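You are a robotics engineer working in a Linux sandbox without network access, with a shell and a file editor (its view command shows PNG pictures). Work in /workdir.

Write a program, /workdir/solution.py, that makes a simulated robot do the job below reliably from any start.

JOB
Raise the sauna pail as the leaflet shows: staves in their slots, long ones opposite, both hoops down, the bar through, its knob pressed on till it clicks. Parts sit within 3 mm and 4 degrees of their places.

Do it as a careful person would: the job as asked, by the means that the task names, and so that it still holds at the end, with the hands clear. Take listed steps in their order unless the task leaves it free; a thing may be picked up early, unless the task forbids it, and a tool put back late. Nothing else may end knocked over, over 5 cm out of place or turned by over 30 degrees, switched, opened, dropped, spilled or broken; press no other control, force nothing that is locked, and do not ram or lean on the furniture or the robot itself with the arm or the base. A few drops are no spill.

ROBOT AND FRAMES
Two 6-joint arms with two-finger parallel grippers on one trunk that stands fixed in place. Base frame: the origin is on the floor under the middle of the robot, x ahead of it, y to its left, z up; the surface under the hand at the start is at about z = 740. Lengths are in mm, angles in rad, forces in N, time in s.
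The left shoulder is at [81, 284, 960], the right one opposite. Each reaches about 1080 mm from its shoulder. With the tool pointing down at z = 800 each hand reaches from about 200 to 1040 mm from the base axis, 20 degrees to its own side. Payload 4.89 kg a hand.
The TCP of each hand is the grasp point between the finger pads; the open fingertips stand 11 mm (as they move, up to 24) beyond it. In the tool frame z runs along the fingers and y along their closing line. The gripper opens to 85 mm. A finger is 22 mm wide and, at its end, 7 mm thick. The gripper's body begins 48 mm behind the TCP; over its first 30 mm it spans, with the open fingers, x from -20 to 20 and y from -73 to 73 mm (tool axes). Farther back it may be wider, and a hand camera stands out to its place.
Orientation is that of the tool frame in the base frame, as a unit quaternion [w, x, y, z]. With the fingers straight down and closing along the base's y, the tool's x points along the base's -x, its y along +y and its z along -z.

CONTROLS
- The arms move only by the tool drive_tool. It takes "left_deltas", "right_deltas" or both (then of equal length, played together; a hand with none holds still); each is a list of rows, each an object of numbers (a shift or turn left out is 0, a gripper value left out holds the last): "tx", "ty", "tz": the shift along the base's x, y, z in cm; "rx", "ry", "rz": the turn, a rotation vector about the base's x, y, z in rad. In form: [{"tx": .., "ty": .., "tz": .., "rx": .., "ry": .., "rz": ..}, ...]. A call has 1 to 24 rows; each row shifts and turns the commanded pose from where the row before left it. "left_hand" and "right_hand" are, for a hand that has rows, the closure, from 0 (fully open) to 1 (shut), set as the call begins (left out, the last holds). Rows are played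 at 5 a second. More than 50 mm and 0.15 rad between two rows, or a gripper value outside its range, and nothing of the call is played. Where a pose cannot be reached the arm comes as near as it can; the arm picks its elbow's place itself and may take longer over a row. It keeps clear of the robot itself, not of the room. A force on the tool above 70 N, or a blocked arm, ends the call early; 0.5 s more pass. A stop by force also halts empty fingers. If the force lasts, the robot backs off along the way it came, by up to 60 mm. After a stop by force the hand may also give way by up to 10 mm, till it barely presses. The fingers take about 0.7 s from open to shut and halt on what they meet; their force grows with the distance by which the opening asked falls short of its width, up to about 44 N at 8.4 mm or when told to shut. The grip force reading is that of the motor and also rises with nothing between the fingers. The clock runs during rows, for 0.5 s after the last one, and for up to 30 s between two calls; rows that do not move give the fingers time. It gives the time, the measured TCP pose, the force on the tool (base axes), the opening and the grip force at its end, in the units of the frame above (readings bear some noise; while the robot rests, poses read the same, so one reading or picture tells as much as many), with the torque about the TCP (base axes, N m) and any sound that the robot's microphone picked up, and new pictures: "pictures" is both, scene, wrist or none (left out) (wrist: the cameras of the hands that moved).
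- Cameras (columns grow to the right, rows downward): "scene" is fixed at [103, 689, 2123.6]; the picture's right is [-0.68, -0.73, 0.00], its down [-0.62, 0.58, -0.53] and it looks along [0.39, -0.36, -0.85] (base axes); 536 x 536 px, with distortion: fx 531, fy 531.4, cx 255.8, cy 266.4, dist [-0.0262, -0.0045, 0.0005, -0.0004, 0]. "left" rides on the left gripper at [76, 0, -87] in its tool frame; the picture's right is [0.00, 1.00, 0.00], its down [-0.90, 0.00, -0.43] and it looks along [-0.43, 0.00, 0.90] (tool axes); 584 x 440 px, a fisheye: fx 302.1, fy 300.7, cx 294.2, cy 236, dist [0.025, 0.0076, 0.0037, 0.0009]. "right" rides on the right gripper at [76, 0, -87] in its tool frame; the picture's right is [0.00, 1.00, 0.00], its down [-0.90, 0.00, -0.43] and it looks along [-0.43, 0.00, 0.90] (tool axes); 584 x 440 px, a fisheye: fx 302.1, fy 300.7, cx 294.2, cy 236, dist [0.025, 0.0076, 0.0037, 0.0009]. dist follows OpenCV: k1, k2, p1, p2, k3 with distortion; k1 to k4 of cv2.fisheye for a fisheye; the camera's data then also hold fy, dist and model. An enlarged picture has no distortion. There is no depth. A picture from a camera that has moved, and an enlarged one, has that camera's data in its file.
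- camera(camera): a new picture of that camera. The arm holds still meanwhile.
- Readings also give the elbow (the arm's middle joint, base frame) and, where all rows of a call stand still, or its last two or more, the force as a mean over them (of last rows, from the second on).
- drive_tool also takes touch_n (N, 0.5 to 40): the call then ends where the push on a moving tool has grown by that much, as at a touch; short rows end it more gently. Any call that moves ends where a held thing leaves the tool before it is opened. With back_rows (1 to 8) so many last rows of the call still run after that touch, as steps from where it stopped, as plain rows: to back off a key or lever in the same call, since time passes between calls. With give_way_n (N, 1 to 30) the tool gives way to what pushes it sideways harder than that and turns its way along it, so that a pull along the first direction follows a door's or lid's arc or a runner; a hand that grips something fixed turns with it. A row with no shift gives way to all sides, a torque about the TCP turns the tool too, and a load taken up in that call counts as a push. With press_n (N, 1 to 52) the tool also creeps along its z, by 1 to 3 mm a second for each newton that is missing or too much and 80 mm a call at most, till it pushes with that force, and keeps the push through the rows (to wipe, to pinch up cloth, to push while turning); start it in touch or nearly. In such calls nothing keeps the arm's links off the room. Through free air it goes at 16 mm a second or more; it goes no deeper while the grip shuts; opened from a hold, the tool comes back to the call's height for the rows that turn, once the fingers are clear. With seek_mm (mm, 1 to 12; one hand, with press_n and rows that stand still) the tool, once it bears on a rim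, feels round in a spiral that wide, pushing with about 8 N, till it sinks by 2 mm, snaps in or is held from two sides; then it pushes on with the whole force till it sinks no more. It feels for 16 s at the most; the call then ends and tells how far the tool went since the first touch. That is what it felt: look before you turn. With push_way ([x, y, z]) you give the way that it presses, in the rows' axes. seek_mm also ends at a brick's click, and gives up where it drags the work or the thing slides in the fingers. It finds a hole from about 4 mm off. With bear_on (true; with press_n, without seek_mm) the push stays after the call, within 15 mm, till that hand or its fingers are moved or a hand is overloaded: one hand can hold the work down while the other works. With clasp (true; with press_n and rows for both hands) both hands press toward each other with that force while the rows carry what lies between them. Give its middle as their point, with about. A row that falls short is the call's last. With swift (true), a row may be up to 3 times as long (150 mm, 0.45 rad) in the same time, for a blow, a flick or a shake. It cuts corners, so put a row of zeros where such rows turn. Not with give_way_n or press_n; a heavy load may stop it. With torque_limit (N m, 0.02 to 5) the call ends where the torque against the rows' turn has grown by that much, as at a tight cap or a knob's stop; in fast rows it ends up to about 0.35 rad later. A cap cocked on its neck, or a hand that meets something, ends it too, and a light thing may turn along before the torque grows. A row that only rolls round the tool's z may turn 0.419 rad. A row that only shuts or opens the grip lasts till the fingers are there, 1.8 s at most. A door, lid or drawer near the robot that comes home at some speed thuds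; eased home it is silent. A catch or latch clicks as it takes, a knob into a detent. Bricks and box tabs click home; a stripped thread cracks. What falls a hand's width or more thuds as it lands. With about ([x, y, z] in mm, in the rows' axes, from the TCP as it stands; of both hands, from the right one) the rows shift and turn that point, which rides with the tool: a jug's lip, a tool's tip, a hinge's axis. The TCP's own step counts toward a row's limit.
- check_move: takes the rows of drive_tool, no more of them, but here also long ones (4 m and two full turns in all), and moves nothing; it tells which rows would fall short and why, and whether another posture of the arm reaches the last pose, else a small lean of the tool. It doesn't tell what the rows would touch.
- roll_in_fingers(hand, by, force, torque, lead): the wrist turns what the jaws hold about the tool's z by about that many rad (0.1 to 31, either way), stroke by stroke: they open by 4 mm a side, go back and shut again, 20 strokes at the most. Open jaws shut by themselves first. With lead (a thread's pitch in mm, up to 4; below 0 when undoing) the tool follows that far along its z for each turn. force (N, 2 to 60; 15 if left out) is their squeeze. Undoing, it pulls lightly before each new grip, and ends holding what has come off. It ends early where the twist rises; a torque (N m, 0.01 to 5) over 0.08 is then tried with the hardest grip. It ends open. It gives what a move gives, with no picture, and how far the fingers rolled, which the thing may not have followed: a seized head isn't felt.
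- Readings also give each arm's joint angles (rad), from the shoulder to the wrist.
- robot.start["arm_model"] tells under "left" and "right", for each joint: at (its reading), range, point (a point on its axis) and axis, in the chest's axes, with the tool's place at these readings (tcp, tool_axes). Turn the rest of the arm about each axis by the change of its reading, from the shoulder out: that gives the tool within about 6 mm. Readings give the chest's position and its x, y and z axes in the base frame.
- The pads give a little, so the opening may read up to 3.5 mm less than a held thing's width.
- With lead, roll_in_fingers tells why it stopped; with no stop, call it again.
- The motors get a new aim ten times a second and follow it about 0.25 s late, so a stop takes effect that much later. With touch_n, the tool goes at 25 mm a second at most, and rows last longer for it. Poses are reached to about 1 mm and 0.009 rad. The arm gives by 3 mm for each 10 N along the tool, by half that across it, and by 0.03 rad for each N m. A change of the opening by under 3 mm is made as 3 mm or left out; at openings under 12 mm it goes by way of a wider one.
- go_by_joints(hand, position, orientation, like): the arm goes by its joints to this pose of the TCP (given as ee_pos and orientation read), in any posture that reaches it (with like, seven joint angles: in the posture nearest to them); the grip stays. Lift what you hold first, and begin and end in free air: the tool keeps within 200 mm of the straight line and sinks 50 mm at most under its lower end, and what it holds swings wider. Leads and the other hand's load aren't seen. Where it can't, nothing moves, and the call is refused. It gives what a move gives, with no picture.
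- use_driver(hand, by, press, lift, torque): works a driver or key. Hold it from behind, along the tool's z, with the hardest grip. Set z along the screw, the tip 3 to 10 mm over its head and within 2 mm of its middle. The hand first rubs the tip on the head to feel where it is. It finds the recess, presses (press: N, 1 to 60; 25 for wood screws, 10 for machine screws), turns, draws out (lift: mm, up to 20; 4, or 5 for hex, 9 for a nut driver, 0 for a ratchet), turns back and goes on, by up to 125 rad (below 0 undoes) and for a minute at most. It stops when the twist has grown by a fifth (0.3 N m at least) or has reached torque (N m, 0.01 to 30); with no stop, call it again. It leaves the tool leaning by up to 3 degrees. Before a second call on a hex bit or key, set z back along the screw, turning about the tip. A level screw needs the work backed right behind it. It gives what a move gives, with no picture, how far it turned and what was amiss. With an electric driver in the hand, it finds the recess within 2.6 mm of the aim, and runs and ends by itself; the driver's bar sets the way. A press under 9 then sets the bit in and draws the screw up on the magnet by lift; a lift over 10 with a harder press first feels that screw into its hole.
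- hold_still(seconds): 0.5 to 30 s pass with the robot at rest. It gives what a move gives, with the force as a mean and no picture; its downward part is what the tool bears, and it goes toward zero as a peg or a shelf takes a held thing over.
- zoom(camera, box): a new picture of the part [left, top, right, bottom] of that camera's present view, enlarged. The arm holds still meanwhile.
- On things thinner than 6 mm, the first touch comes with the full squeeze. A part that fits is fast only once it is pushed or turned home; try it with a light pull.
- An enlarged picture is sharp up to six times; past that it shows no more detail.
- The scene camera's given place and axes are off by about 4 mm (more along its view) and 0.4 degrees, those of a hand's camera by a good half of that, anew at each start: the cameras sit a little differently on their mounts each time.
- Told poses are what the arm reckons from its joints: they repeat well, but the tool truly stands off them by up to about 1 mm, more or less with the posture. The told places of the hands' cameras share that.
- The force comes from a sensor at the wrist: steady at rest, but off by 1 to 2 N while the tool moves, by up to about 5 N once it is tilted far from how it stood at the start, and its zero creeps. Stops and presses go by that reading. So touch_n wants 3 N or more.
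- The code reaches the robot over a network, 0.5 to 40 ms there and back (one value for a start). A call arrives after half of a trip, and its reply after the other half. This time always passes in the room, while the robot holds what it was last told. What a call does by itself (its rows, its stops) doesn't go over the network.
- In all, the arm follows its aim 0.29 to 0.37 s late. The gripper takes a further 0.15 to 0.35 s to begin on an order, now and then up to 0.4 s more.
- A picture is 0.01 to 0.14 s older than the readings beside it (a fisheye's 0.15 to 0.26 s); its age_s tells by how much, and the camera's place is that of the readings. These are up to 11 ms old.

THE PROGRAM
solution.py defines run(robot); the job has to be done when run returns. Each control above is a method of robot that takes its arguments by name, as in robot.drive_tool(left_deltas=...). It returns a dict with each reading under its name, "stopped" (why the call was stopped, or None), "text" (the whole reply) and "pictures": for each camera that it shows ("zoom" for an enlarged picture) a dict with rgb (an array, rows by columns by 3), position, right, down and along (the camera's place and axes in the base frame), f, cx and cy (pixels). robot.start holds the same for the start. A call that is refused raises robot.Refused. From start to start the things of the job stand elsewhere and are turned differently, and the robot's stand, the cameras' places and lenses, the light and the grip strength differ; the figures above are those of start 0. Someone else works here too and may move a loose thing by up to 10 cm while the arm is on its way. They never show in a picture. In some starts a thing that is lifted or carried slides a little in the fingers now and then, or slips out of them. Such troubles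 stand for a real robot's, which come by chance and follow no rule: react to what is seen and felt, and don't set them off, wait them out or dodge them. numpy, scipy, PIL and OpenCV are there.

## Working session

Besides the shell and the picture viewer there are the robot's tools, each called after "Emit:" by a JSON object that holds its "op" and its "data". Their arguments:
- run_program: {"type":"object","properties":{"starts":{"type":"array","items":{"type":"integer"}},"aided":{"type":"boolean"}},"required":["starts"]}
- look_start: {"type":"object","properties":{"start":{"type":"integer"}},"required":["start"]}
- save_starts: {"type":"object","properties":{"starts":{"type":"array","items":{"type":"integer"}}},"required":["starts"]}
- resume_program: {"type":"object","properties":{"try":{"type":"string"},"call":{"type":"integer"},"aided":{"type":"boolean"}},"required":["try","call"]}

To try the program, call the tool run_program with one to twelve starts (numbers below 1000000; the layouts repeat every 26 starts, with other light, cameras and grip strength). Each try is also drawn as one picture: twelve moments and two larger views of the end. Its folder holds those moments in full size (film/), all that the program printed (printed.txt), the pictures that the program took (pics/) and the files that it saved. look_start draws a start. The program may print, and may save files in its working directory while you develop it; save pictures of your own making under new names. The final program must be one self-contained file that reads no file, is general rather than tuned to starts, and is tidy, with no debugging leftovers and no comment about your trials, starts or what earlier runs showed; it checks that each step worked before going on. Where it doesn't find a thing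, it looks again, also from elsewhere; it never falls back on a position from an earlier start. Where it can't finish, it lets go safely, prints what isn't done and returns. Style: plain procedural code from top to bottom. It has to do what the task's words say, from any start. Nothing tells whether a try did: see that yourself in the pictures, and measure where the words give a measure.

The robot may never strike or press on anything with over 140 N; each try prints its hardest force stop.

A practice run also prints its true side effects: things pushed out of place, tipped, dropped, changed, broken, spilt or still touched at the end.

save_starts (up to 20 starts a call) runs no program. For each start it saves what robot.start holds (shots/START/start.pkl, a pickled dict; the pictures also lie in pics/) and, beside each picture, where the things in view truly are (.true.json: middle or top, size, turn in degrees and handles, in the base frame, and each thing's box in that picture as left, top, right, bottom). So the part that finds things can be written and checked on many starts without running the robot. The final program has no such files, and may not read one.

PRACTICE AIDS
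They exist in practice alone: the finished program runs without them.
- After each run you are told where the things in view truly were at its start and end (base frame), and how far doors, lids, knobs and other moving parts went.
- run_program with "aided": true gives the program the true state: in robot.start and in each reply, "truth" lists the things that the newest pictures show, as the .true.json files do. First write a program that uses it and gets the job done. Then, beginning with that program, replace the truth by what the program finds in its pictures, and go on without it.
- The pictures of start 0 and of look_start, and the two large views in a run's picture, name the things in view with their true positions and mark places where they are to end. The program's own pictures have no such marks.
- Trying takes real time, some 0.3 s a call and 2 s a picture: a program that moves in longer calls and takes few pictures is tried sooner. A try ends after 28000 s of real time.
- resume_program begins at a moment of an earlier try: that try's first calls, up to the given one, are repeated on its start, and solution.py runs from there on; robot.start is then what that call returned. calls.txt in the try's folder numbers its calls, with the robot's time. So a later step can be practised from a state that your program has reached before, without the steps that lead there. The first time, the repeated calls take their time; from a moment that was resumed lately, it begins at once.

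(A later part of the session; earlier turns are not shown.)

View /workdir/tmp/a.png

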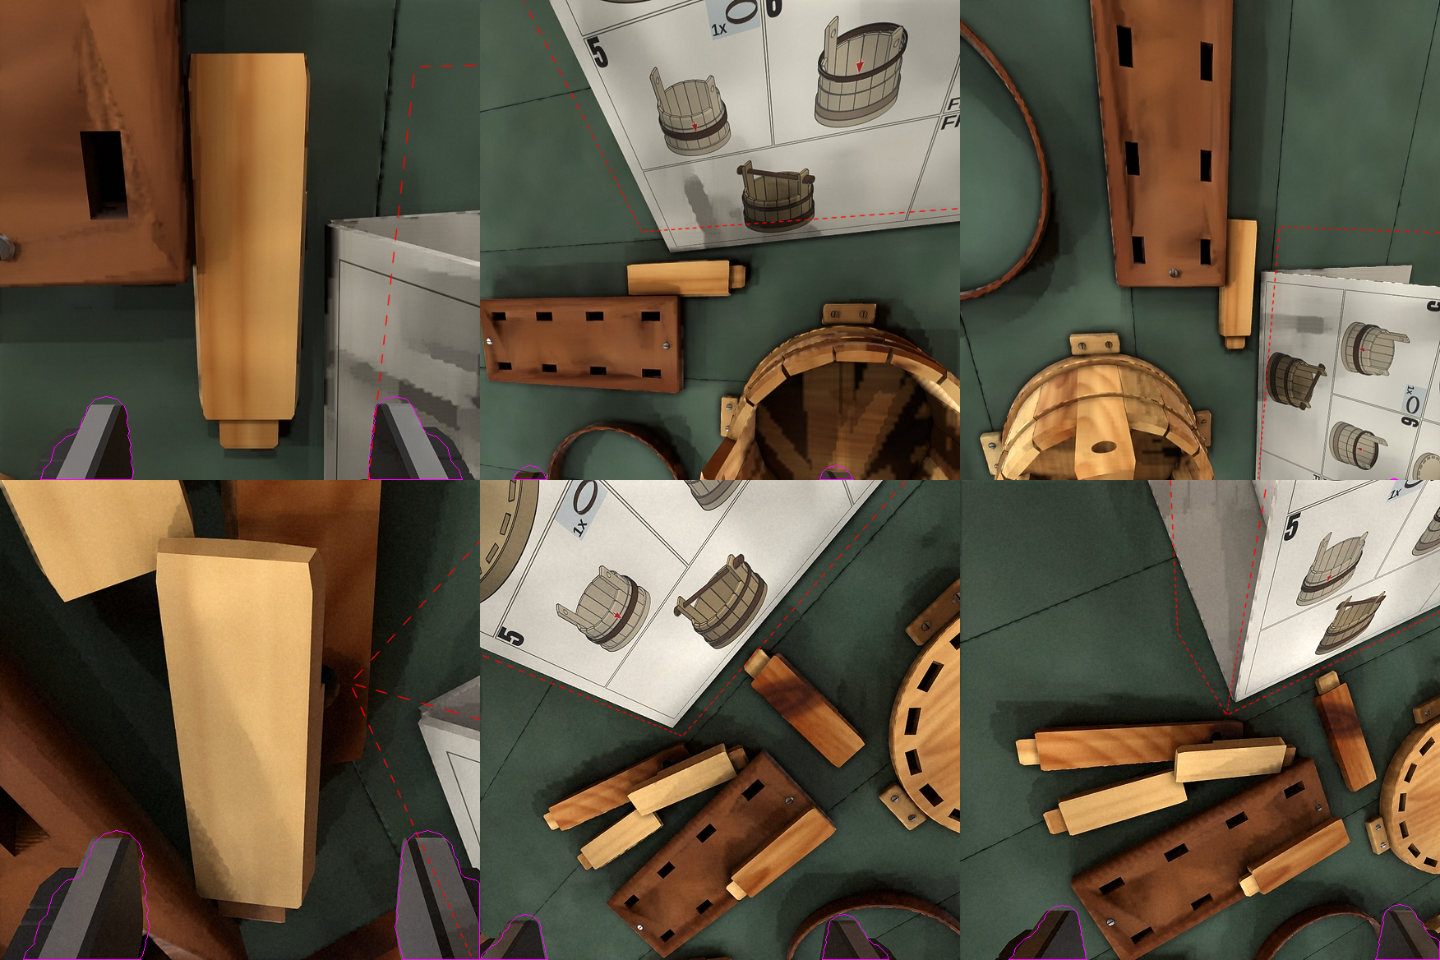

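```bash
cd /workdir; wc -l dev/p*.py; cat dev/ed.py; cat dev/build.sh; cat dev/p0_head.py dev/p_dev.py
```

```text
   109 dev/p0_head.py
    53 dev/p10_run.py
   193 dev/p1_kin.py
   158 dev/p2_move.py
   116 dev/p3_cam.py
   127 dev/p4_fit.py
   397 dev/p5_find.py
   244 dev/p6_things.py
   286 dev/p7_plan.py
   641 dev/p8_stave.py
   519 dev/p9_rest.py
    16 dev/p_dev.py
    21 dev/picks.py
  2880 total
import re
def sub(f,a,b,n=1):
    s=open('/workdir/dev/'+f).read()
    assert s.count(a)>=1,(f,a[:60])
    assert n==0 or s.count(a)==n,(f,a[:60],s.count(a))
    open('/workdir/dev/'+f,'w').write(s.replace(a,b))
def func(f,name,new):
    s=open('/workdir/dev/'+f).read()
    m=re.search(r'^def '+name+r'\(.*?(?=^\S|\Z)',s.split('\0')[0][0:],re.S|re.M) if False else None
    i=s.index('\ndef '+name+'(')+1 if not s.startswith('def '+name+'(') else 0
    m=re.compile(r'\n\n\n(?=\S)').search(s,i)
    j=m.start() if m else len(s.rstrip('\n'))
    open('/workdir/dev/'+f,'w').write(s[:i]+new.strip('\n')+s[j:])
#!/bin/bash
# build.sh [extra part]  -> development solution.py
cd /workdir/dev
cat p0_head.py p_dev.py p1_kin.py p2_move.py p3_cam.py p4_fit.py p5_find.py p6_things.py p7_plan.py p8_stave.py p9_rest.py p10_run.py $1 > ../solution.py
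python3 -m py_compile ../solution.py
"""Raise the sauna pail: staves into the base, both hoops down, the bar through, the knob on.

Lengths are in mm, angles in rad. Poses are 4 x 4 matrices in the robot's base frame.
"""
import itertools

import cv2
import numpy as np
from scipy.ndimage import gaussian_filter
from scipy.spatial import ConvexHull
from scipy.spatial.transform import Rotation

cv2.setNumThreads(1)

EX, EY, EZ = np.eye(3)
ATTITUDES = Rotation.random(2500, random_state=0).as_matrix()
HANDS = ("left", "right")
SIDE = {"left": 1.0, "right": -1.0}
OTHER = {"left": "right", "right": "left"}

# ---------------------------------------------------------------- sizes of the parts
TABLE = 740.0
BASE_HEIGHT, BASE_RADIUS, RACK_HEIGHT = 24.0, 98.0, 22.0
SLOTS, SLOT_RADIUS, SLOT_LENGTH, SLOT_WIDTH = 16, 84.0, 20.6, 8.6
PITCH = 2 * np.pi / SLOTS
# A stave's frame lies in its shoulder: x points out of the pail and z up the stave.
TENON, STEP, TOP = 14.0, 73.0, {"short": 109.0, "long": 179.0}
LOWER_RADIUS, UPPER_RADIUS, HOLE_HEIGHT, HOLE_RADIUS = 91.0, 88.0, 153.5, 7.5
LONG_SLOTS = (4, 12)
# A hoop's frame lies in the middle of its foot. Sizes are inner radius, outer radius and height.
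HOOP_SIZES = {"wide": (91.8, 95.8, 25.0), "narrow": (88.6, 92.5, 15.0)}
HOOP_SEATS = {"wide": 0.0, "narrow": STEP}
# The bar's frame lies under its head and z points to its tip; the knob's lies in its mouth and z points inward.
BAR_RADIUS, BAR_LENGTH, HEAD_RADIUS, HEAD_LENGTH = 6.0, 188.0, 12.0, 18.0
KNOB_RADIUS, KNOB_LENGTH, MOUTH_RADIUS = 13.0, 20.0, 7.5
FITTERS = {"wide": HANDS, "narrow": HANDS, "bar": ("left",), "knob": ("right",)}
NAMES = {"wide": "wide hoop", "narrow": "narrow hoop", "bar": "bar", "knob": "knob", "pail": "whole pail"}

# What the program knows at present, filled in as it goes.
arms = {}
world = {}


# ---------------------------------------------------------------- geometry
def unit(v):
    v = np.asarray(v, float)
    return v / (np.linalg.norm(v, axis=-1, keepdims=True) + 1e-12)


def heading(angle):
    return np.stack([np.cos(angle), np.sin(angle), np.zeros_like(angle)], -1)


def pose_of(p, R=None):
    p = np.asarray(p, float)
    R = np.eye(3) if R is None else R
    T = np.zeros(np.broadcast_shapes(p.shape[:-1], R.shape[:-2]) + (4, 4))
    T[..., :3, :3], T[..., :3, 3], T[..., 3, 3] = R, p, 1
    return T


def axes_from(z, y):
    """The rotation with this z axis whose y axis is nearest to y."""
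    z, y = np.broadcast_arrays(unit(z), np.asarray(y, float))
    y = unit(y - z * (y * z).sum(-1, keepdims=True))
    return np.stack([np.cross(y, z), y, z], -1)


def rotation(vector):
    vector = np.asarray(vector, float)
    return Rotation.from_rotvec(vector.reshape(-1, 3)).as_matrix().reshape(vector.shape[:-1] + (3, 3))


def turn_between(A, B):
    """Rotation vector, in base axes, that takes pose A to pose B."""
    R = B[..., :3, :3] @ np.swapaxes(A[..., :3, :3], -1, -2)
    return Rotation.from_matrix(R.reshape(-1, 3, 3)).as_rotvec().reshape(R.shape[:-2] + (3,))


def turned(vector, about=(0, 0, 0)):
    R = rotation(vector)
    return pose_of(np.asarray(about, float) - R @ np.asarray(about, float), R)


def shift(x=0.0, y=0.0, z=0.0):
    return pose_of(np.stack(np.broadcast_arrays(x, y, z), -1))


def invert(T):
    R = np.swapaxes(T[..., :3, :3], -1, -2)
    return pose_of(-(R @ T[..., :3, 3:])[..., 0], R)


def apply(T, points):
    points = np.asarray(points, float)
    if points.ndim == 1:
        return T[..., :3, :3] @ points + T[..., :3, 3]
    return points @ np.swapaxes(T[..., :3, :3], -1, -2) + T[..., None, :3, 3]


def length(v):
    return np.linalg.norm(v, axis=-1)


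def grid(*values):
    """All combinations of the values, one flat array for each argument."""
    return [a.ravel() for a in np.meshgrid(*[np.asarray(v, float) for v in values], indexing="ij")]


import pickle, time, os
np.set_printoptions(precision=2, suppress=True, linewidth=220)
LOG = open("log.txt", "w"); T0 = time.time(); NV = [0]
def trace(*a):
    print("[%6.1f|%4.0f|%4.0f]" % (world.get("clock", 0), time.time() - T0, time.process_time()), *a, file=LOG, flush=True)
def trace_reply(reply, paths, ends, options):
    world["calls"] = world.get("calls", 0) + 1
    extra = [l for l in reply["text"].split("\n") if not l.startswith(("left_", "right_", "chest", "clock", "stops so far")) and "allow a turn" not in l]
    if extra and not (len(extra) == 1 and "changed by as much" in extra[0]): trace("   TEXT", [e[:260] for e in extra], {k: v for k, v in options.items()})
def trace_view(view):
    NV[0] += 1; view["n"] = NV[0]; world["calls"] = world.get("calls", 0) + 1
    v = dict(view); v["rgb"] = cv2.imencode(".png", view["rgb"])[1]; v["arms at"] = cv2.imencode(".png", view["arms at"])[1]; v["held"] = {h: arms[h]["held"] for h in HANDS}
    v["arms"] = {h: {k: arms[h][k] for k in ("pose", "width", "q")} for h in HANDS}
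    pickle.dump(v, open("views_%03d.pkl" % NV[0], "wb"))
def snapshot():
    pickle.dump((world, {h: {k: v for k, v in arms[h].items()} for h in HANDS}, NV[0]), open("state_%04d.pkl" % world["calls"], "wb"))
```

```bash
cd /workdir; cat dev/p1_kin.py dev/p2_move.py
```

```text
# ---------------------------------------------------------------- the arms
UPPER_ARM, FOREARM, WRIST_LINK, TOOL_LENGTH, WRIST_OFFSET = 425.0, 392.0, 100.0, 242.05, 134.0
SHOULDER_HEIGHT = 960.0
JOINT_LOW = np.array([-1.6, -0.7, 0.16, -1.08, 0.3, -2.98])
JOINT_HIGH = np.array([1.6, 1.9, 2.75, 4.68, 2.25, 2.98])
OPEN = 85.0
CAMERA = pose_of([76, 0, -87], axes_from([-0.4302, 0, 0.9027], [-0.9027, 0, -0.4302]))


def forward(hand, q):
    """Tool poses, and the joints' places from the shoulder to the wrist, for joint angles q."""
    s, q = SIDE[hand], np.atleast_2d(q)
    out, across = heading(-s * q[:, 0]), heading(np.pi / 2 - s * q[:, 0])

    def lean(angle):
        return np.sin(angle)[:, None] * out + np.cos(angle)[:, None] * EZ

    pitch = q[:, 1] + q[:, 2] - q[:, 3]
    link, down, inward = lean(pitch + np.pi / 2), -lean(pitch), -s * across
    root = arms[hand]["root"]
    elbow = root + UPPER_ARM * lean(q[:, 1])
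    wrist1 = elbow + FOREARM * lean(q[:, 1] + q[:, 2])
    wrist2 = wrist1 + WRIST_OFFSET * inward
    wrist3 = wrist2 + WRIST_LINK * link
    cos5, sin5 = np.cos(q[:, 4:5]), np.sin(q[:, 4:5])
    z = sin5 * down + cos5 * inward
    x = -link * np.cos(q[:, 5:]) - (s * sin5 * across + cos5 * down) * np.sin(q[:, 5:])
    joints = [root + 138 * inward, elbow + 138 * inward, elbow + 7 * inward, wrist1 + 7 * inward, wrist2, wrist3]
    return pose_of(wrist3 + TOOL_LENGTH * z, np.stack([x, np.cross(z, x), z], -1)), joints


def inverse(hand, T):
    """Joint angles, elbow up, for tool poses T; NaN where they are out of reach."""
    s, T = SIDE[hand], np.reshape(T, (-1, 4, 4))
    x, z = T[:, :3, 0], T[:, :3, 2]
    wrist = T[:, :3, 3] - TOOL_LENGTH * z - arms[hand]["root"]
    with np.errstate(invalid="ignore", divide="ignore"):
        swing = np.arctan2(wrist[:, 1], wrist[:, 0]) + s * np.arcsin(WRIST_OFFSET / length(wrist[:, :2]))
        out, across = heading(swing), heading(swing + np.pi / 2)
        cos5 = -s * (z * across).sum(1, keepdims=True)
        sin5 = np.sqrt(1 - cos5 ** 2)
        down = (z + s * cos5 * across) / sin5
        pitch = np.arctan2(-(down * out).sum(1), -down[:, 2])
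        link = np.cos(pitch)[:, None] * out - np.sin(pitch)[:, None] * EZ
        roll = np.arctan2(-(x * (s * sin5 * across + cos5 * down)).sum(1), -(x * link).sum(1))
        wrist = wrist - WRIST_LINK * link
        far, high = (wrist * out).sum(1), wrist[:, 2]
        bend = np.arccos((far ** 2 + high ** 2 - UPPER_ARM ** 2 - FOREARM ** 2) / (2 * UPPER_ARM * FOREARM))
        lift = np.arctan2(far, high) - np.arctan2(FOREARM * np.sin(bend), UPPER_ARM + FOREARM * np.cos(bend))
        nod = (lift + bend - pitch + 1.33) % (2 * np.pi) - 1.33
        return np.stack([-s * swing, lift, bend, nod, np.arccos(cos5[:, 0]), roll], -1)


def wrist_clear(q):
    """Whether the forearm and the wrist's housings stay well above the bench."""
    forearm = q[..., 1] + q[..., 2]
    wrist = SHOULDER_HEIGHT + UPPER_ARM * np.cos(q[..., 1]) + FOREARM * np.cos(forearm)
    return np.minimum(wrist, wrist - WRIST_LINK * np.sin(forearm - q[..., 3])) > TABLE + 95


def within_limits(q):
    return ((q > JOINT_LOW) & (q < JOINT_HIGH)).all(-1) & wrist_clear(q)


def reaches(hand, *poses):
    """Whether the hand can pass through all these poses without unwinding a joint."""
    q = [inverse(hand, T) for T in poses]
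    return np.all([within_limits(a) & (np.abs(a - q[0]).max(1) < 1.2) for a in q], 0)


def joint_cost(q, start):
    """Grows with the way from start to q, and near the ends of the joints' ranges."""
    room = np.minimum(q - JOINT_LOW, JOINT_HIGH - q)
    return length((q - start) * [1.5, 1.5, 1.2, 1, 1, 0.8]) + 4 * np.clip(0.25 - room, 0, None).sum(-1)


# ---------------------------------------------------------------- keeping clear
def fingertip(width):
    """How far the fingertips stand beyond the TCP at this opening."""
    return min(24.0, np.sqrt(57.15 ** 2 - (width / 2 - 5.2) ** 2) - 32.8)


def hand_balls(width):
    """The gripper as balls (x, y, z, radius) in the tool frame, the pads first."""
    tip, y = fingertip(width), width / 2
    parts = [grid(np.linspace(-7.5, 7.5, 5), [y + 3.5], tip - np.array([3.5, 8, 13, 19, 26, 33]), [3.5]),
             grid([-2.5, 2.5], [y + 7.5], tip - np.array([12, 19, 26, 33]), [4.8]),
             grid([-7, 0, 7], [y + 7, y + 19], [tip - 45], [7.5])]
    elbow = np.array([61 + width / 8, -75])
    for t in np.linspace(0.25, 1, 4):
        outer = (1 - t) * np.array([y + 19, tip - 45]) + t * (elbow - [6, 0])
        inner = (1 - t) * np.array([y + 7, tip - 45]) + t * np.array([13, -72])
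        parts += [grid([-7, 7], outer[:1], outer[1:], [8.5]), grid([-12, 0, 12], inner[:1], inner[1:], [7.5])]
    parts += [grid([-8, 0, 8], [7, 20], [-60], [12]), grid([0], [12, 36], [-78], [20]),
              grid([-42], [8], [-90, -114], [18])]
    half = np.concatenate([np.stack(part, -1) for part in parts])
    middle = [[0, 0, z, 41] for z in (-118, -148, -178, -208)] + [[0, 0, -240, 46], [0, 0, -268, 46]]
    middle += [[82, 0, -100, 24], [52, 0, -112, 14]]
    balls = np.concatenate([half, half * [1, -1, 1, 1], middle])
    return balls[np.argsort(balls[:, 3] > 3.5, kind="stable")]


def carried_balls(T, balls):
    placed = apply(T, balls[:, :3])
    return np.concatenate([placed, np.broadcast_to(balls[:, 3:], placed.shape[:-1] + (1,))], -1)


def link_balls(joints):
    """The arm up to its wrist as balls: upper arm, forearm and the wrist's housings."""
    links = [(0, 1, np.linspace(0, 1, 8), 66), (1, 2, [0.5, 1.1], 66), (2, 3, np.linspace(0.15, 0.9, 8), 48),
             (3, 4, [-0.2, 0.1, 0.45, 0.75], 48), (4, 5, [-0.25, 0.1, 0.55], 48)]
    centres = [joints[a] + t * (joints[b] - joints[a]) for a, b, steps, _ in links for t in steps]
    radii = np.array([radius for _, _, steps, radius in links for _ in steps], float)
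    centres = np.stack(centres, 1)
    return np.concatenate([centres, np.broadcast_to(radii[:, None], centres.shape[:-1] + (1,))], -1)


def tool_balls(hand):
    """Gripper and load in the tool frame, without the finest balls."""
    balls = hand_balls(arms[hand]["width"])
    tips = grid([0], np.array([-1, 1]) * (arms[hand]["width"] / 2 + 4), [-4, 12], [13])
    return np.concatenate([balls[balls[:, 3] > 8], np.stack(tips, -1), arms[hand]["load"]])


def arm_balls(hand, q):
    T, joints = forward(hand, q)
    return np.concatenate([link_balls(joints), carried_balls(T, tool_balls(hand))], 1)


def ball_gap(a, b):
    """Least gap between two sets of balls, for each of their leading indices."""
    a, b = a.astype(np.float32), b.astype(np.float32)
    square = ((a[..., :3] ** 2).sum(-1)[..., :, None] + (b[..., :3] ** 2).sum(-1)[..., None, :]
              - 2 * a[..., :3] @ np.swapaxes(b[..., :3], -1, -2))
    return (np.sqrt(np.maximum(square, 0)) - a[..., :, None, 3] - b[..., None, :, 3]).min((-1, -2))


def box(T, low, high):
    """An obstacle between two corners in the frame T: its middle pose and half sizes."""
    low, high = np.array(low, float), np.array(high, float)
    return T @ pose_of((low + high) / 2), (high - low) / 2


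def box_top(T, half):
    return T[2, 3] + np.abs(T[2, :3]) @ half


def box_gaps(balls, boxes, far=30.0):
    """Gap of each ball to the nearest box, up to far."""
    flat = balls.reshape(-1, 4)
    gaps = np.full(len(flat), far)
    low, high = (flat[:, :3] - flat[:, 3:]).T.copy(), (flat[:, :3] + flat[:, 3:]).T.copy()
    lowest, highest = low.min(1, initial=np.inf), high.max(1, initial=-np.inf)
    for T, half in boxes:
        extent = np.abs(T[:3, :3]) @ half + far
        start, end = T[:3, 3] - extent, T[:3, 3] + extent
        if (lowest < end).all() and (highest > start).all():
            near = np.flatnonzero((low < end[:, None]).all(0) & (high > start[:, None]).all(0))
            d = np.abs((flat[near, :3] - T[:3, 3]) @ T[:3, :3]) - half
            gap = length(np.maximum(d, 0)) + np.minimum(d.max(1, initial=-np.inf), 0) - flat[near, 3]
            gaps[near] = np.minimum(gaps[near], gap)
    return gaps.reshape(balls.shape[:-1])


def hand_gap(T, width, boxes, far=6.0):
    """Least gap of the gripper at the tool poses T to the boxes, up to far."""
    return box_gaps(carried_balls(T, hand_balls(width)), boxes, far).min(-1)


def links_gap(hand, T, boxes):
    """Least gap of the arm, up to its wrist, to the boxes at each of the tool poses T."""
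    return box_gaps(link_balls(forward(hand, inverse(hand, T))[1]), boxes).min(1, initial=30)


def room_gap(hand, q, boxes):
    """Least gap of the arm in postures q to the table, the boxes and itself."""
    balls = arm_balls(hand, q)
    gaps = np.minimum(box_gaps(balls, boxes), balls[..., 2] - balls[..., 3] - TABLE).min(1)
    return np.minimum(gaps, ball_gap(balls[:, :17], balls[:, 25:]) - 10)


def arm_gap(hand, q, other_q=None):
    """Least gap between the two arms; the other stands still unless its postures are given."""
    other = OTHER[hand]
    return ball_gap(arm_balls(hand, q), arm_balls(other, posture(other) if other_q is None else other_q))


def posture(hand):
    """Joint angles at the pose that the hand was last told."""
    q = inverse(hand, arms[hand]["aim"])[0]
    return q if np.abs(q - arms[hand]["q"]).max() < 0.3 else arms[hand]["q"]


# ---------------------------------------------------------------- moving
def read(reply):
    for hand in HANDS:
        w, x, y, z = reply[hand + "_orientation"]
        arms[hand].update(pose=pose_of(reply[hand + "_ee_pos"], Rotation.from_quat([x, y, z, w]).as_matrix()),
                          q=np.delete(reply[hand + "_joint angles"], 2), width=reply[hand + "_width"],
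                          force=np.array(reply[hand + "_ft_force"]), moment=np.array(reply[hand + "_moment"]))
    world["heard"] += "".join(line for line in reply.get("text", "").splitlines() if line.startswith("heard"))
    world["clock"] = reply["clock"]  #DEV
    return reply


def drive(robot, paths, widths=None, still=0, **options):
    """Plays a list of tool poses for each hand, then rows at rest. Returns the last reply."""
    count = max(len(path) for path in paths.values()) + still
    rows, ends = {}, {}
    for hand, path in paths.items():
        poses = np.array([arms[hand]["aim"]] + list(path))
        steps = np.zeros((count, 6))
        if len(path):
            steps[:len(path)] = np.hstack([np.diff(poses[:, :3, 3], axis=0) / 10, turn_between(poses[:-1], poses[1:])])
        rows[hand] = [dict(zip(("tx", "ty", "tz", "rx", "ry", "rz"), map(float, step))) for step in steps]
        ends[hand] = poses[-1]
    for hand, width in (widths or {}).items():
        options[hand + "_hand"] = float(np.clip(1 - width / OPEN, 0, 1))
    for first in range(0, count, 24):
        reply = read(robot.drive_tool(**{hand + "_deltas": rows[hand][first:first + 24] for hand in paths}, **options))
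        trace_reply(reply, paths, ends, options)  #DEV
        if reply["stopped"]:
            break
    for hand in paths:
        arm = arms[hand]
        give = 5 + 0.6 * length(arm["force"])
        astray = length((arm["pose"] - ends[hand])[:3, 3]) > give or length(turn_between(arm["pose"], ends[hand])) > 0.1
        arm["aim"] = arm["pose"] if reply["stopped"] or astray or "press_n" in options else ends[hand]
    return reply


def straight(start, end, step=30.0):
    way, turn = (end - start)[:3, 3], turn_between(start, end)
    count = int(np.ceil(max(length(way) / step, length(turn) / min(0.14, step / 100), 1)))
    t = np.arange(1, count + 1)[:, None] / count
    return pose_of(start[:3, 3] + t * way, rotation(t * turn) @ start[:3, :3])


def go(robot, hand, *poses, step=30.0, width=None, **options):
    """Moves the tool along straight lines through the poses."""
    corners = [arms[hand]["aim"]] + list(poses)
    path = np.concatenate([straight(a, b, step) for a, b in zip(corners, corners[1:])])
    return drive(robot, {hand: path}, None if width is None else {hand: width}, **options)


def set_width(robot, hand, width):
    drive(robot, {hand: []}, {hand: width}, still=1)
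    return arms[hand]["width"]


def along_route(route, t):
    """Postures at the fractions t of a route through the postures given."""
    route = np.array(route)
    way = np.append(0, np.cumsum(length(np.diff(route, axis=0) * [2.5, 2.5, 1.5, 1, 1, 1]) + 1e-6))
    return np.stack([np.interp(t * way[-1], way, joint) for joint in route.T], -1), way[-1]


def rest_pose(hand):
    return pose_of([540, 480 * SIDE[hand] + 0.4 * world["base"][1, 3], 1040], axes_from(-EZ, EY))


def find_route(hand, goal, boxes, mind_other=True):
    """Postures that lead clear of everything from where the hand is to the posture goal."""
    start = posture(hand)

    def gaps(q):
        gap = room_gap(hand, q, boxes)
        return np.minimum(gap, arm_gap(hand, q) - 25) if mind_other else gap

    def raised(q):
        T = forward(hand, q)[0][0]
        ways = [T @ shift(z=-50), shift(z=60) @ T, shift(-40, 0, 140) @ T, shift(-90, 80 * SIDE[hand], 100) @ T]
        return [[]] + [[a] for a in inverse(hand, np.array(ways)) if within_limits(a) and np.abs(a - q).max() < 1]

    middle = (start + goal) / 2
    rest = np.append(inverse(hand, rest_pose(hand))[0, :5], middle[5])
    middles = [[], [middle + [0, -0.2, 0, -0.2, 0, 0]], [middle + [0, -0.45, 0.1, -0.35, 0, 0]], [rest]]
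    routes = [[start] + a + b + c + [goal] for a in raised(start) for b in middles for c in raised(goal)]
    at_ends = gaps(np.array([start, goal]))
    routes.sort(key=lambda route: along_route(route, 0.0)[1])
    for (most, rise), route in itertools.product(((15, 40), (10, 4)), routes):
        way = along_route(route, 0.0)[1]
        t = np.linspace(0, 1, int(way / 0.07) + 3)
        wanted = np.minimum(most, np.minimum(at_ends[0] + rise * way * t, at_ends[1] + rise * way * (1 - t)) - 1)
        q = along_route(route, t)[0]
        if all((gaps(q[k::4]) >= wanted[k::4]).all() for k in (2, 0, 1, 3) if len(q) > k):
            return route
    return None


def route_rows(routes):
    """The routes as postures, one for each row, easing in and out."""
    for count in itertools.count(1):
        t = np.linspace(0, 1, count + 1)
        t = 0.5 * t + 0.25 * (1 - np.cos(np.pi * t))
        postures = {hand: along_route(route, t)[0] for hand, route in routes.items()}
        pace = 0.0
        for hand, q in postures.items():
            T = forward(hand, q)[0]
            step, turn = (50, 0.17) if len(arms[hand]["load"]) else (100, 0.33)
            pace = max(pace, length(np.diff(T[:, :3, 3], axis=0)).max() / step, np.abs(np.diff(q, axis=0)).max() / turn,
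                       length(turn_between(T[:-1], T[1:])).max() / turn)
        if pace < 1:
            return postures


def follow(robot, routes, goals, widths, still):
    paths = {hand: list(forward(hand, q[1:-1])[0]) + [goals[hand]] if len(q) > 2 else [goals[hand]]
             for hand, q in route_rows(routes).items()}
    widths = {hand: width for hand, width in widths.items() if hand in paths}
    reply = drive(robot, paths, widths, still=still, swift=True)
    return not reply["stopped"] and all(length((arms[hand]["pose"] - goals[hand])[:3, 3]) < 6 for hand in paths)


def travel(robot, goals, widths=None, still=1):
    """Takes one hand or both through free air to tool poses. Tells whether they got there.

    Both go at once if they can, else one after the other; a hand that is in the way goes to its rest pose first.
    """
    widths, boxes = widths or {}, obstacles()
    ends = {hand: inverse(hand, T)[0] for hand, T in goals.items()}
    if not all(wrist_clear(q) for q in ends.values()):
        return False
    if len(goals) == 2:
        routes = {hand: find_route(hand, ends[hand], boxes, mind_other=False) for hand in HANDS}
        if all(routes.values()):
            q = route_rows(routes)
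            gaps = arm_gap("left", q["left"], q["right"])
            if gaps.min() > min(45, gaps[0] - 2, gaps[-1] - 2):
                return follow(robot, routes, goals, widths, still)
    waiting = list(goals)
    movable = [hand for hand in sorted(HANDS, key=lambda hand: hand in goals) if not arms[hand]["engaged"]]
    while waiting:
        moves = [(hand, goals[hand]) for hand in waiting] + [(hand, rest_pose(hand)) for hand in movable]
        for hand, T in moves:
            end = inverse(hand, T)[0]
            route = find_route(hand, end, boxes) if arm_gap(hand, end)[0] > 15 else None
            if route:
                break
        else:
            trace("travel failed", {h: T[:3, 3] for h, T in goals.items()}, ends, world["calls"]); world["goals"] = goals; snapshot()  #DEV
            return False
        arrives = T is goals.get(hand)
        if not follow(robot, {hand: route}, {hand: T}, widths if arrives else {}, still):
            trace("travel cut short", hand, T[:3, 3], world["calls"])  #DEV
            return False
        waiting = [other for other in goals if (not arrives if other == hand else other in waiting)]
        movable = [other for other in movable if arrives or other != hand]
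    return True
```

```bash
cd /workdir; cat dev/p7_plan.py
```

```text
# ---------------------------------------------------------------- what stands in the way
BENCH = box(np.eye(4), (0, -1500, TABLE - 100), (2000, 1500, TABLE))


def stave_boxes(stave):
    T, top = stave["pose"], TOP[stave["kind"]]
    return [box(T, (-7, -17, 0), (6.5, 17, STEP)), box(T, (-7, -16.5, STEP), (4, 16.5, top)), box(T, (-4, -10, -TENON), (4, 10, 0))]


def thing_boxes(name, T):
    if name in HOOP_SIZES:
        inner, outer, height = HOOP_SIZES[name]
        return [box(T @ turned(k * np.pi / 10 * EZ), (inner - 1, -15, 0), (outer, 15, height)) for k in range(20)]
    if name == "bar":
        return [box(T, (-6, -6, 0), (6, 6, BAR_LENGTH)), box(T, (-12, -12, -HEAD_LENGTH), (12, 12, 0))]
    return [box(T, (-13, -13, 0), (13, 13, KNOB_LENGTH))]


def standing_stave(slot, kind, base=None):
    return {"kind": kind, "pose": (world["base"] if base is None else base) @ slot_frame(slot)}


def scene_boxes(*left_out):
    """Boxes round everything on the bench but the staves, or the things by name, that are left out."""
    staves = [stave for stave in world["staves"] if not any(stave is other for other in left_out)]
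    staves += [standing_stave(slot, kind) for slot, kind in world["placed"].items()]
    things = [part for name, T in world["things"].items() if name not in left_out for part in thing_boxes(name, T)]
    return world["fixed"] + world["easel"] + world["bumps"] + things + [part for stave in staves for part in stave_boxes(stave)]


def obstacles():
    """What a travelling arm keeps clear of: a layer over the bench and whatever stands out of it."""
    layer = box(np.eye(4), (0, -1500, TABLE), (2000, 1500, TABLE + world["layer"]))
    tall = [(T, half) for T, half in scene_boxes() if box_top(T, half) > TABLE + world["layer"]]
    return [layer] + tall


def lies_on(upper, lower):
    """Whether one stave keeps another from being lifted."""
    points = apply(lower["pose"], np.stack(grid([0], [-15, 0, 15], np.arange(-8, TOP[lower["kind"]], 6)), -1))
    T = upper["pose"]
    return upper is not lower and blocked(STAVES[upper["kind"]], apply(invert(T), points + 6 * EZ), 0 * points + T[2, :3], -1.5).any()


# ---------------------------------------------------------------- choosing grasps
def tool_on(points, along, closing, width, depth):
    """Tool poses whose fingertips, shut to this width, reach depth beyond the points."""
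    return pose_of(points + unit(along) * np.reshape(depth - fingertip(width), (-1, 1)), axes_from(along, closing))


def approach(T):
    """Poses on the way down to a grasp, from the highest on."""
    return [shift(z=55) @ T @ shift(z=-35), shift(z=25) @ T @ shift(z=-35), T @ shift(z=-35), T @ shift(z=-15), T]


def best_grasp(T, cost, opening, width, hands, boxes, own=(), least=1.0):
    """The cheapest of the tool poses T that a hand reaches with its fingers clear: cost, hand, index.

    The fingers are open to opening on their way, and shut to width; own are boxes round the thing itself.
    """
    tips = np.concatenate([hand_balls(opening)[:60][hand_balls(opening)[:60, 2] > fingertip(opening) - 9]])
    shut = hand_balls(width)[:60]
    shut = shut[shut[:, 2] > fingertip(width) - 4]
    costs = np.array([cost + 0.25 * np.nan_to_num(np.where(reaches(hand, T, approach(T)[0]), joint_cost(
        inverse(hand, T), inverse(hand, rest_pose(hand))), np.inf), nan=np.inf, posinf=np.inf) + hands[hand] for hand in hands])
    k = np.flatnonzero(np.isfinite(costs.min(0)))
    k = k[box_gaps(carried_balls(T[k], shut), [BENCH] + boxes, 1.0).min(1) > 0.7]
    gap = box_gaps(carried_balls(T[k], tips), boxes, 5.0).min(1)
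    k, gap = k[gap > least], gap[gap > least]
    costs = costs[:, k] + 0.12 * (5 - gap) ** 2
    order = np.argsort(costs, axis=None)[:1500]
    for first in range(0, len(order), 30):
        rows, columns = np.unravel_index(order[first:first + 30], costs.shape)
        clear = np.isfinite(costs[rows, columns])
        for step in reversed(approach(T[k[columns]])):
            clear[clear] = hand_gap(step[clear], opening, [BENCH] + boxes + list(own)) > least
        for row, column in zip(rows[clear], columns[clear]):
            hand = list(hands)[row]
            balls = np.concatenate([link_balls(forward(hand, inverse(hand, T[k[column]]))[1])[0],
                                    carried_balls(T[k[column]], hand_balls(opening)[-8:])])
            if box_gaps(balls, [BENCH] + boxes).min() > 6:
                return costs[row, column], hand, k[column]
    return np.inf, None, None


def plan_pick(stave, hands, boxes):
    """The best way to pick a stave up: its cost, hand, tool pose, opening and the width to be felt."""
    S, top, best = stave["pose"], TOP[stave["kind"]], {"cost": np.inf}
    upright = abs(S[2, 2]) > 0.8
    for axis, width in ((1, 35.0), (0, 12.0)):
        if abs(S[2, axis]) > 0.75:
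            continue
        if upright:
            places, depths = [top - 12 if S[2, 2] > 0 else 8], [12]
        else:
            places, depths = np.arange(8, top - 6, 10), [9, 6.1, 5, 3.5, 1.5, -1, -3.5] if axis else [12, 6, 0, -6]
        place, pitch, roll, side, depth = grid(
            places, np.radians([0, -12, 12, -25, 25, -38, 38, -50, 50]),
            np.radians([0, -6, 6, -12, 12] + ([-25, 25] if abs(S[2, axis]) > 0.2 else [])), [1, -1], depths)
        closing = S[:3, axis]
        down = unit(closing * closing[2] - EZ)
        lean = rotation(roll[:, None] * np.cross(closing, down))
        along = lean @ rotation(pitch[:, None] * closing) @ down
        T = tool_on(apply(S, place[:, None] * EZ), along, lean @ closing * side[:, None], width, depth)
        bite = depth + (7 if axis else 17) + 8 * np.abs(np.sin(pitch)) - 17 * np.abs(np.sin(roll)) * axis
        cost = ((pitch / 0.6) ** 2 + (roll / 0.17) ** 2 + 1 - along[:, 2] ** 2
                + np.where(bite < 5, np.inf, np.clip(13.5 - bite, 0, None) ** 2 / 16))
        cost += axis if upright else ((place - 0.42 * top) / 30) ** 2 + 2 * (place > top - 48)
        for spare in (20, 11):
            if best["cost"] > cost.min() + 1.5 + (spare < 15):
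                total, hand, k = best_grasp(T, cost + (spare < 15), width + spare, width, hands, boxes, stave_boxes(stave))
                if total < best["cost"]:
                    best = {"cost": total, "hand": hand, "tool": T[k], "opening": width + spare, "width": width}
                    best["info"] = (place[k], np.degrees([pitch[k], roll[k]]).round(), depth[k])  #DEV
    return best


def drag_ways(stave, boxes):
    """Shifts along the bench that take a lying stave into more room, the most promising first."""
    S, top = stave["pose"], TOP[stave["kind"]]
    angle, far = grid(np.arange(24) * np.pi / 12, [30, 45, 65, 90])
    ways = far[:, None] * heading(angle)
    body = np.vstack([np.stack(grid([0], [-11, 0, 11], np.linspace(6, top - 6, 14), [6]), -1), [0, 0, -8, 6]])
    body = carried_balls(S, body)
    gaps = box_gaps(carried_balls(pose_of(np.linspace(0, 1, 9)[:, None, None] * ways), body), boxes, 1.0).min(2)
    middle, across = apply(S, 0.42 * top * EZ), unit(np.cross(EZ, S[:3, 2]))
    fingers = [np.append(middle + side * across + along * S[:3, 2] + 5 * EZ, 8) for side in (-26, 26) for along in (-10, 10)]
    room = box_gaps(carried_balls(pose_of(ways), np.array(fingers)), boxes, 3.0).min(1)
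    inside = np.array([from_edge(end) > 70 for end in middle + ways])
    nearer = length((middle + ways - world["base"][:3, 3])[:, :2]) < min(190, length((middle - world["base"][:3, 3])[:2]))
    cost = far / 30 - room + 4 * nearer + 3 * np.clip(np.minimum(gaps[0], 0) - gaps.min(0), 0, None) + jitter(len(far))
    return [(cost[k], ways[k]) for k in np.argsort(cost) if inside[k]]


def plan_drag(stave, boxes):
    """The best way to draw a stave along with the shut fingertips: its cost, hand, tool pose and shift."""
    S, top = stave["pose"], TOP[stave["kind"]]
    place, tilt, lean, roll = grid(top * np.array([0.45, 0.3, 0.6, 0.15, 0.8]), [0, 0.3, 0.6], *2 * [np.arange(8) * np.pi / 4])
    along = rotation(tilt[:, None] * heading(lean)) @ -EZ
    spots = apply(S, place[:, None] * EZ) + (7 * abs(S[2, 0]) + 17 * abs(S[2, 1]) + 10 * np.sin(tilt))[:, None] * EZ
    T = tool_on(spots, along, heading(roll), 0, 0)
    cost = np.where((tilt > 0) | (lean == 0), ((place - 0.45 * top) / 25) ** 2 + (tilt / 0.3) ** 2, np.inf)
    for way_cost, way in drag_ways(stave, boxes)[:4] if abs(S[2, 2]) < 0.8 else []:
        clear = np.all([hand_gap(pose_of(t * way) @ T, 0, boxes, 2.0) > 1 for t in (0.5, 1)], 0)
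        total, hand, k = best_grasp(T, np.where(clear, cost, np.inf), 0, 0, {hand: 0 for hand in HANDS}, boxes)
        if hand:
            return {"cost": total + way_cost, "hand": hand, "tool": T[k], "way": way}
    return {"cost": np.inf}


def top_grasps(kind):
    """Tool poses, in the stave's frame, that take it by the faces at its top, with their costs."""
    tilt, aside, side = grid(np.radians([0, -8, 8, -16, 16, -26, 26, -38, 38]), [0, -5, 5], [1, -1])
    points = np.stack([0 * aside - 1.5, aside, 0 * aside + TOP[kind] - 16], -1)
    along = rotation(tilt[:, None] * EX) @ -EZ
    return tool_on(points, along, side[:, None] * EX, 11, 13 - 8 * np.abs(tilt)), (tilt / 0.3) ** 2 + np.abs(aside) / 8


def passing_grasps():
    """Tool poses, in the stave's frame, that leave its top to the other hand, with their costs and widths."""
    tilt, side = grid(np.radians([0, -25, 25, -50, 50]), [1, -1])
    foot = tool_on(10 * EZ, rotation(tilt[:, None] * EX) @ EZ, side[:, None] * EX, 14, 11)
    place, way, lean, hand_side = grid([44, 30], [1, -1], np.radians([0, -20, 20]), [1, -1])
    middle = tool_on(place[:, None] * EZ, way[:, None] * (rotation(lean[:, None] * EY) @ EX), hand_side[:, None] * EY, 35, 11)
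    costs = np.concatenate([tilt ** 2, 0.3 + lean ** 2 + (44 - place) / 40])
    return np.concatenate([foot, middle]), costs, np.array([14.0] * len(foot) + [35.0] * len(middle))


def way_in(hand, slot):
    """A stave's poses on its way into the slot: high up, low outside the ring, over the slot and home."""
    home = world["bases"][hand] @ slot_frame(slot)
    return [home @ shift(40, 0, TOP["short"] + TENON + 8), home @ shift(15, 0, TENON + 6), home @ shift(z=TENON + 5), home]


def can_stand(hand, slot, grasps, gap=2.0):
    """Which of the tool poses, given in the stave's frame, let the hand stand a stave in the slot."""
    high, low, over, home = (T @ grasps for T in way_in(hand, slot))
    boxes, good = scene_boxes(), reaches(hand, home, over, low, high)
    for T, width in ((home, 22), (shift(z=20) @ home, 22), (shift(z=50) @ home, 22), (low, 11), (shift(z=30) @ low, 11)):
        good[good] = hand_gap(T[good], width, boxes) > gap
    good[good] = links_gap(hand, home[good], boxes) > 10
    return good


def hands_apart(grip, width, grasps, openings):
    """Which grasps, in the stave's frame, leave room beside a hand that holds the stave with this grip."""
    holder = carried_balls(invert(grip), np.concatenate([hand_balls(width), hand_balls(width + 20)]))
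    return np.array([min(ball_gap(carried_balls(T @ shift(z=-back), hand_balls(opening)), holder) for back in (0, 20)) > 3
                     for T, opening in zip(grasps, openings)], bool)


def next_grasps(giver, slot):
    """Grasps for the other hand, best first: one for the slot if there is any, else one to pass the stave back from.

    With no slot they are grasps by the sides, from which the stave can be laid down.
    """
    held, taker = arms[giver]["held"], OTHER[giver]
    grasps, costs = top_grasps(held["kind"])
    widths = np.full(len(grasps), 11.0)
    good = np.zeros(len(grasps), bool) if slot is None else can_stand(taker, slot, grasps)
    good[good] = hands_apart(held["grip"], held["width"], grasps[good], widths[good] + 20)
    if good.any():
        costs = costs + 0.25 * joint_cost(inverse(taker, way_in(taker, slot)[3] @ grasps), inverse(taker, rest_pose(taker)))
    else:
        grasps, costs, widths = passing_grasps()
        good = hands_apart(held["grip"], held["width"], grasps, widths + 20) & ((widths > 30) | (slot is not None))
    return [(grasps[k], widths[k]) for k in np.argsort(costs) if good[k]]


def jitter(count):
    """Costs that make a choice come out differently after each trouble."""
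    return min(world["troubles"], 3) * np.random.default_rng(world["troubles"]).random(count)


def meeting_pose(giver, grasp, width):
    """The giver's tool pose for handing its load over, where the taker's pose in the load's frame is grasp."""
    taker, base = OTHER[giver], world["base"][:3, 3]
    to_taker = arms[giver]["held"]["grip"] @ grasp
    R = ATTITUDES[(ATTITUDES[:, 2, 2] < 0.15) & (ATTITUDES[:, 2] @ to_taker[:3, 2] < 0.15)]
    places = base + np.stack(grid([-70, 10], [-230, 230], [150, 210]), -1)
    T = pose_of(places[:, None], R).reshape(-1, 4, 4)
    poses = {giver: [T, T @ shift(z=-70)], taker: [T @ to_taker @ shift(z=-60), T @ to_taker]}
    good = reaches(giver, *poses[giver]) & reaches(taker, *poses[taker])
    q = {hand: [inverse(hand, pose[good]) for pose in poses[hand]] for hand in HANDS}
    T = T[good]
    cost = (T[:, 2, 3] - base[2]) / 100 - (T[:, 0, 3] - base[0]) / 120
    for hand in HANDS:
        cost += 0.4 * joint_cost(q[hand][0], posture(hand)) + 0.6 * joint_cost(q[hand][0], inverse(hand, rest_pose(hand)))
    boxes = obstacles()
    for k in np.argsort(cost + jitter(len(cost)))[:60]:
        links = {hand: link_balls(forward(hand, q[hand][hand == taker][k])[1]) for hand in HANDS}
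        if (all(room_gap(hand, np.array([a[k] for a in q[hand]]), boxes).min() > 20 for hand in HANDS)
                and all(ball_gap(links[hand], arm_balls(OTHER[hand], q[OTHER[hand]][hand != taker][k]))[0] > 45 for hand in HANDS)):
            return T[k]
    return None


def watching_pose(hand, target, facing, other_poses):
    """A tool pose from which the camera sees target at close range, about along facing or against it."""
    other_q, ways = inverse(OTHER[hand], np.array(other_poses)), heading(np.arange(18) * np.pi / 9)
    own_side = unit((arms[hand]["root"] - target) * [1, 1, 0] + 300 * SIDE[hand] * EY)
    for way in ways[np.argsort(jitter(len(ways)) / 2 - np.abs(ways @ facing) - ways @ own_side)[:8]]:
        T = look_pose(hand, target, target + 230 * way + 120 * EZ, other_q=other_q)
        if T is not None:
            return T
    return None


def parking_poses(hand):
    """Tool poses that lay a held stave, bar or knob down in a free place away from the base, the best first."""
    held, base = arms[hand]["held"], world["base"][:3, 3]
    kind, grip, middle = held["kind"], held["grip"], middle_of(held["kind"])
    up, height, levels = -unit(grip[2, :3] * [1, 1, 0]), KNOB_RADIUS, [0]
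    if kind in STAVES:
        axis = int(np.abs(grip[1, :2]).argmin())
        up, height, levels = np.sign(up[axis]) * np.eye(3)[axis], (7, 17)[axis], [0, RACK_HEIGHT]
    x, y, turn, level = grid(np.arange(-160, 260, 20), SIDE[hand] * np.arange(-300, 620, 20),
                             np.arange(12) * np.pi / 6, levels)
    R = rotation(turn[:, None] * EZ) @ axes_from(up, EZ).T
    S = pose_of(np.stack([base[0] + x, base[1] + y, TABLE + level + height], -1) - R @ middle, R)
    T = S @ invert(grip)
    good = (np.hypot(x, y) > 215) & reaches(hand, T, shift(30, 0, 0) @ T, shift(z=70) @ T)
    S, T, level, centres = S[good], T[good], level[good], apply(S[good], middle)
    cost = length((T - arms[hand]["pose"])[:, :3, 3]) / 300 + 0.3 * joint_cost(inverse(hand, T), posture(hand))
    if kind in STAVES:
        others = np.array([stave_centre(stave) for stave in world["staves"]] + [base])
        cost += np.clip(130 - length(centres[:, None] - others).min(1), 0, None) / 60
    else:
        cost += S[:, 1, 2] + length(centres - base - [-60, 280 * SIDE[FITTERS[kind][0]], 0]) / 100
    hoops = [box(P, (-90, -90, 0), (90, 90, 30)) for name, P in world["things"].items() if name in HOOP_SIZES]
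    boxes = scene_boxes() + hoops
    above_racks = [(P, half) for P, half in boxes if box_top(P, half) > TABLE + RACK_HEIGHT + 0.9]
    half = PARTS[kind]["corners"][:, 2].max() - middle[2]
    feet = np.stack(grid([0], [0], middle[2] + (half - 10) * np.array([-1, 0, 1]), [0]), -1)
    room = np.stack(grid([0], [0], middle[2] + (half - 14) * np.linspace(-1, 1, 9), [25]), -1)
    room[2:7, 3] = 38
    for k in np.array_split(np.argsort(cost), len(cost) // 1500 + 1):
        under = carried_balls(S[k], feet)
        under[..., 2] = TABLE + RACK_HEIGHT - 2
        k = k[(level[k] == 0) | (box_gaps(under, world["racks"]).max(1) < -1)]
        gaps = [box_gaps(carried_balls(S[k], room), some, 1.0).min(1) for some in (boxes, above_racks)]
        k = [i for i in k[np.where(level[k] == 0, *gaps) > 0] if min(map(from_edge, apply(S[i], feet[:, :3]))) > 60]
        for i in k[:40]:
            if (hand_gap(shift(z=np.array([2, 30])) @ T[i], held["width"] + 16, boxes).min() > 1
                    and links_gap(hand, T[i], boxes)[0] > 15):
                yield T[i]
```

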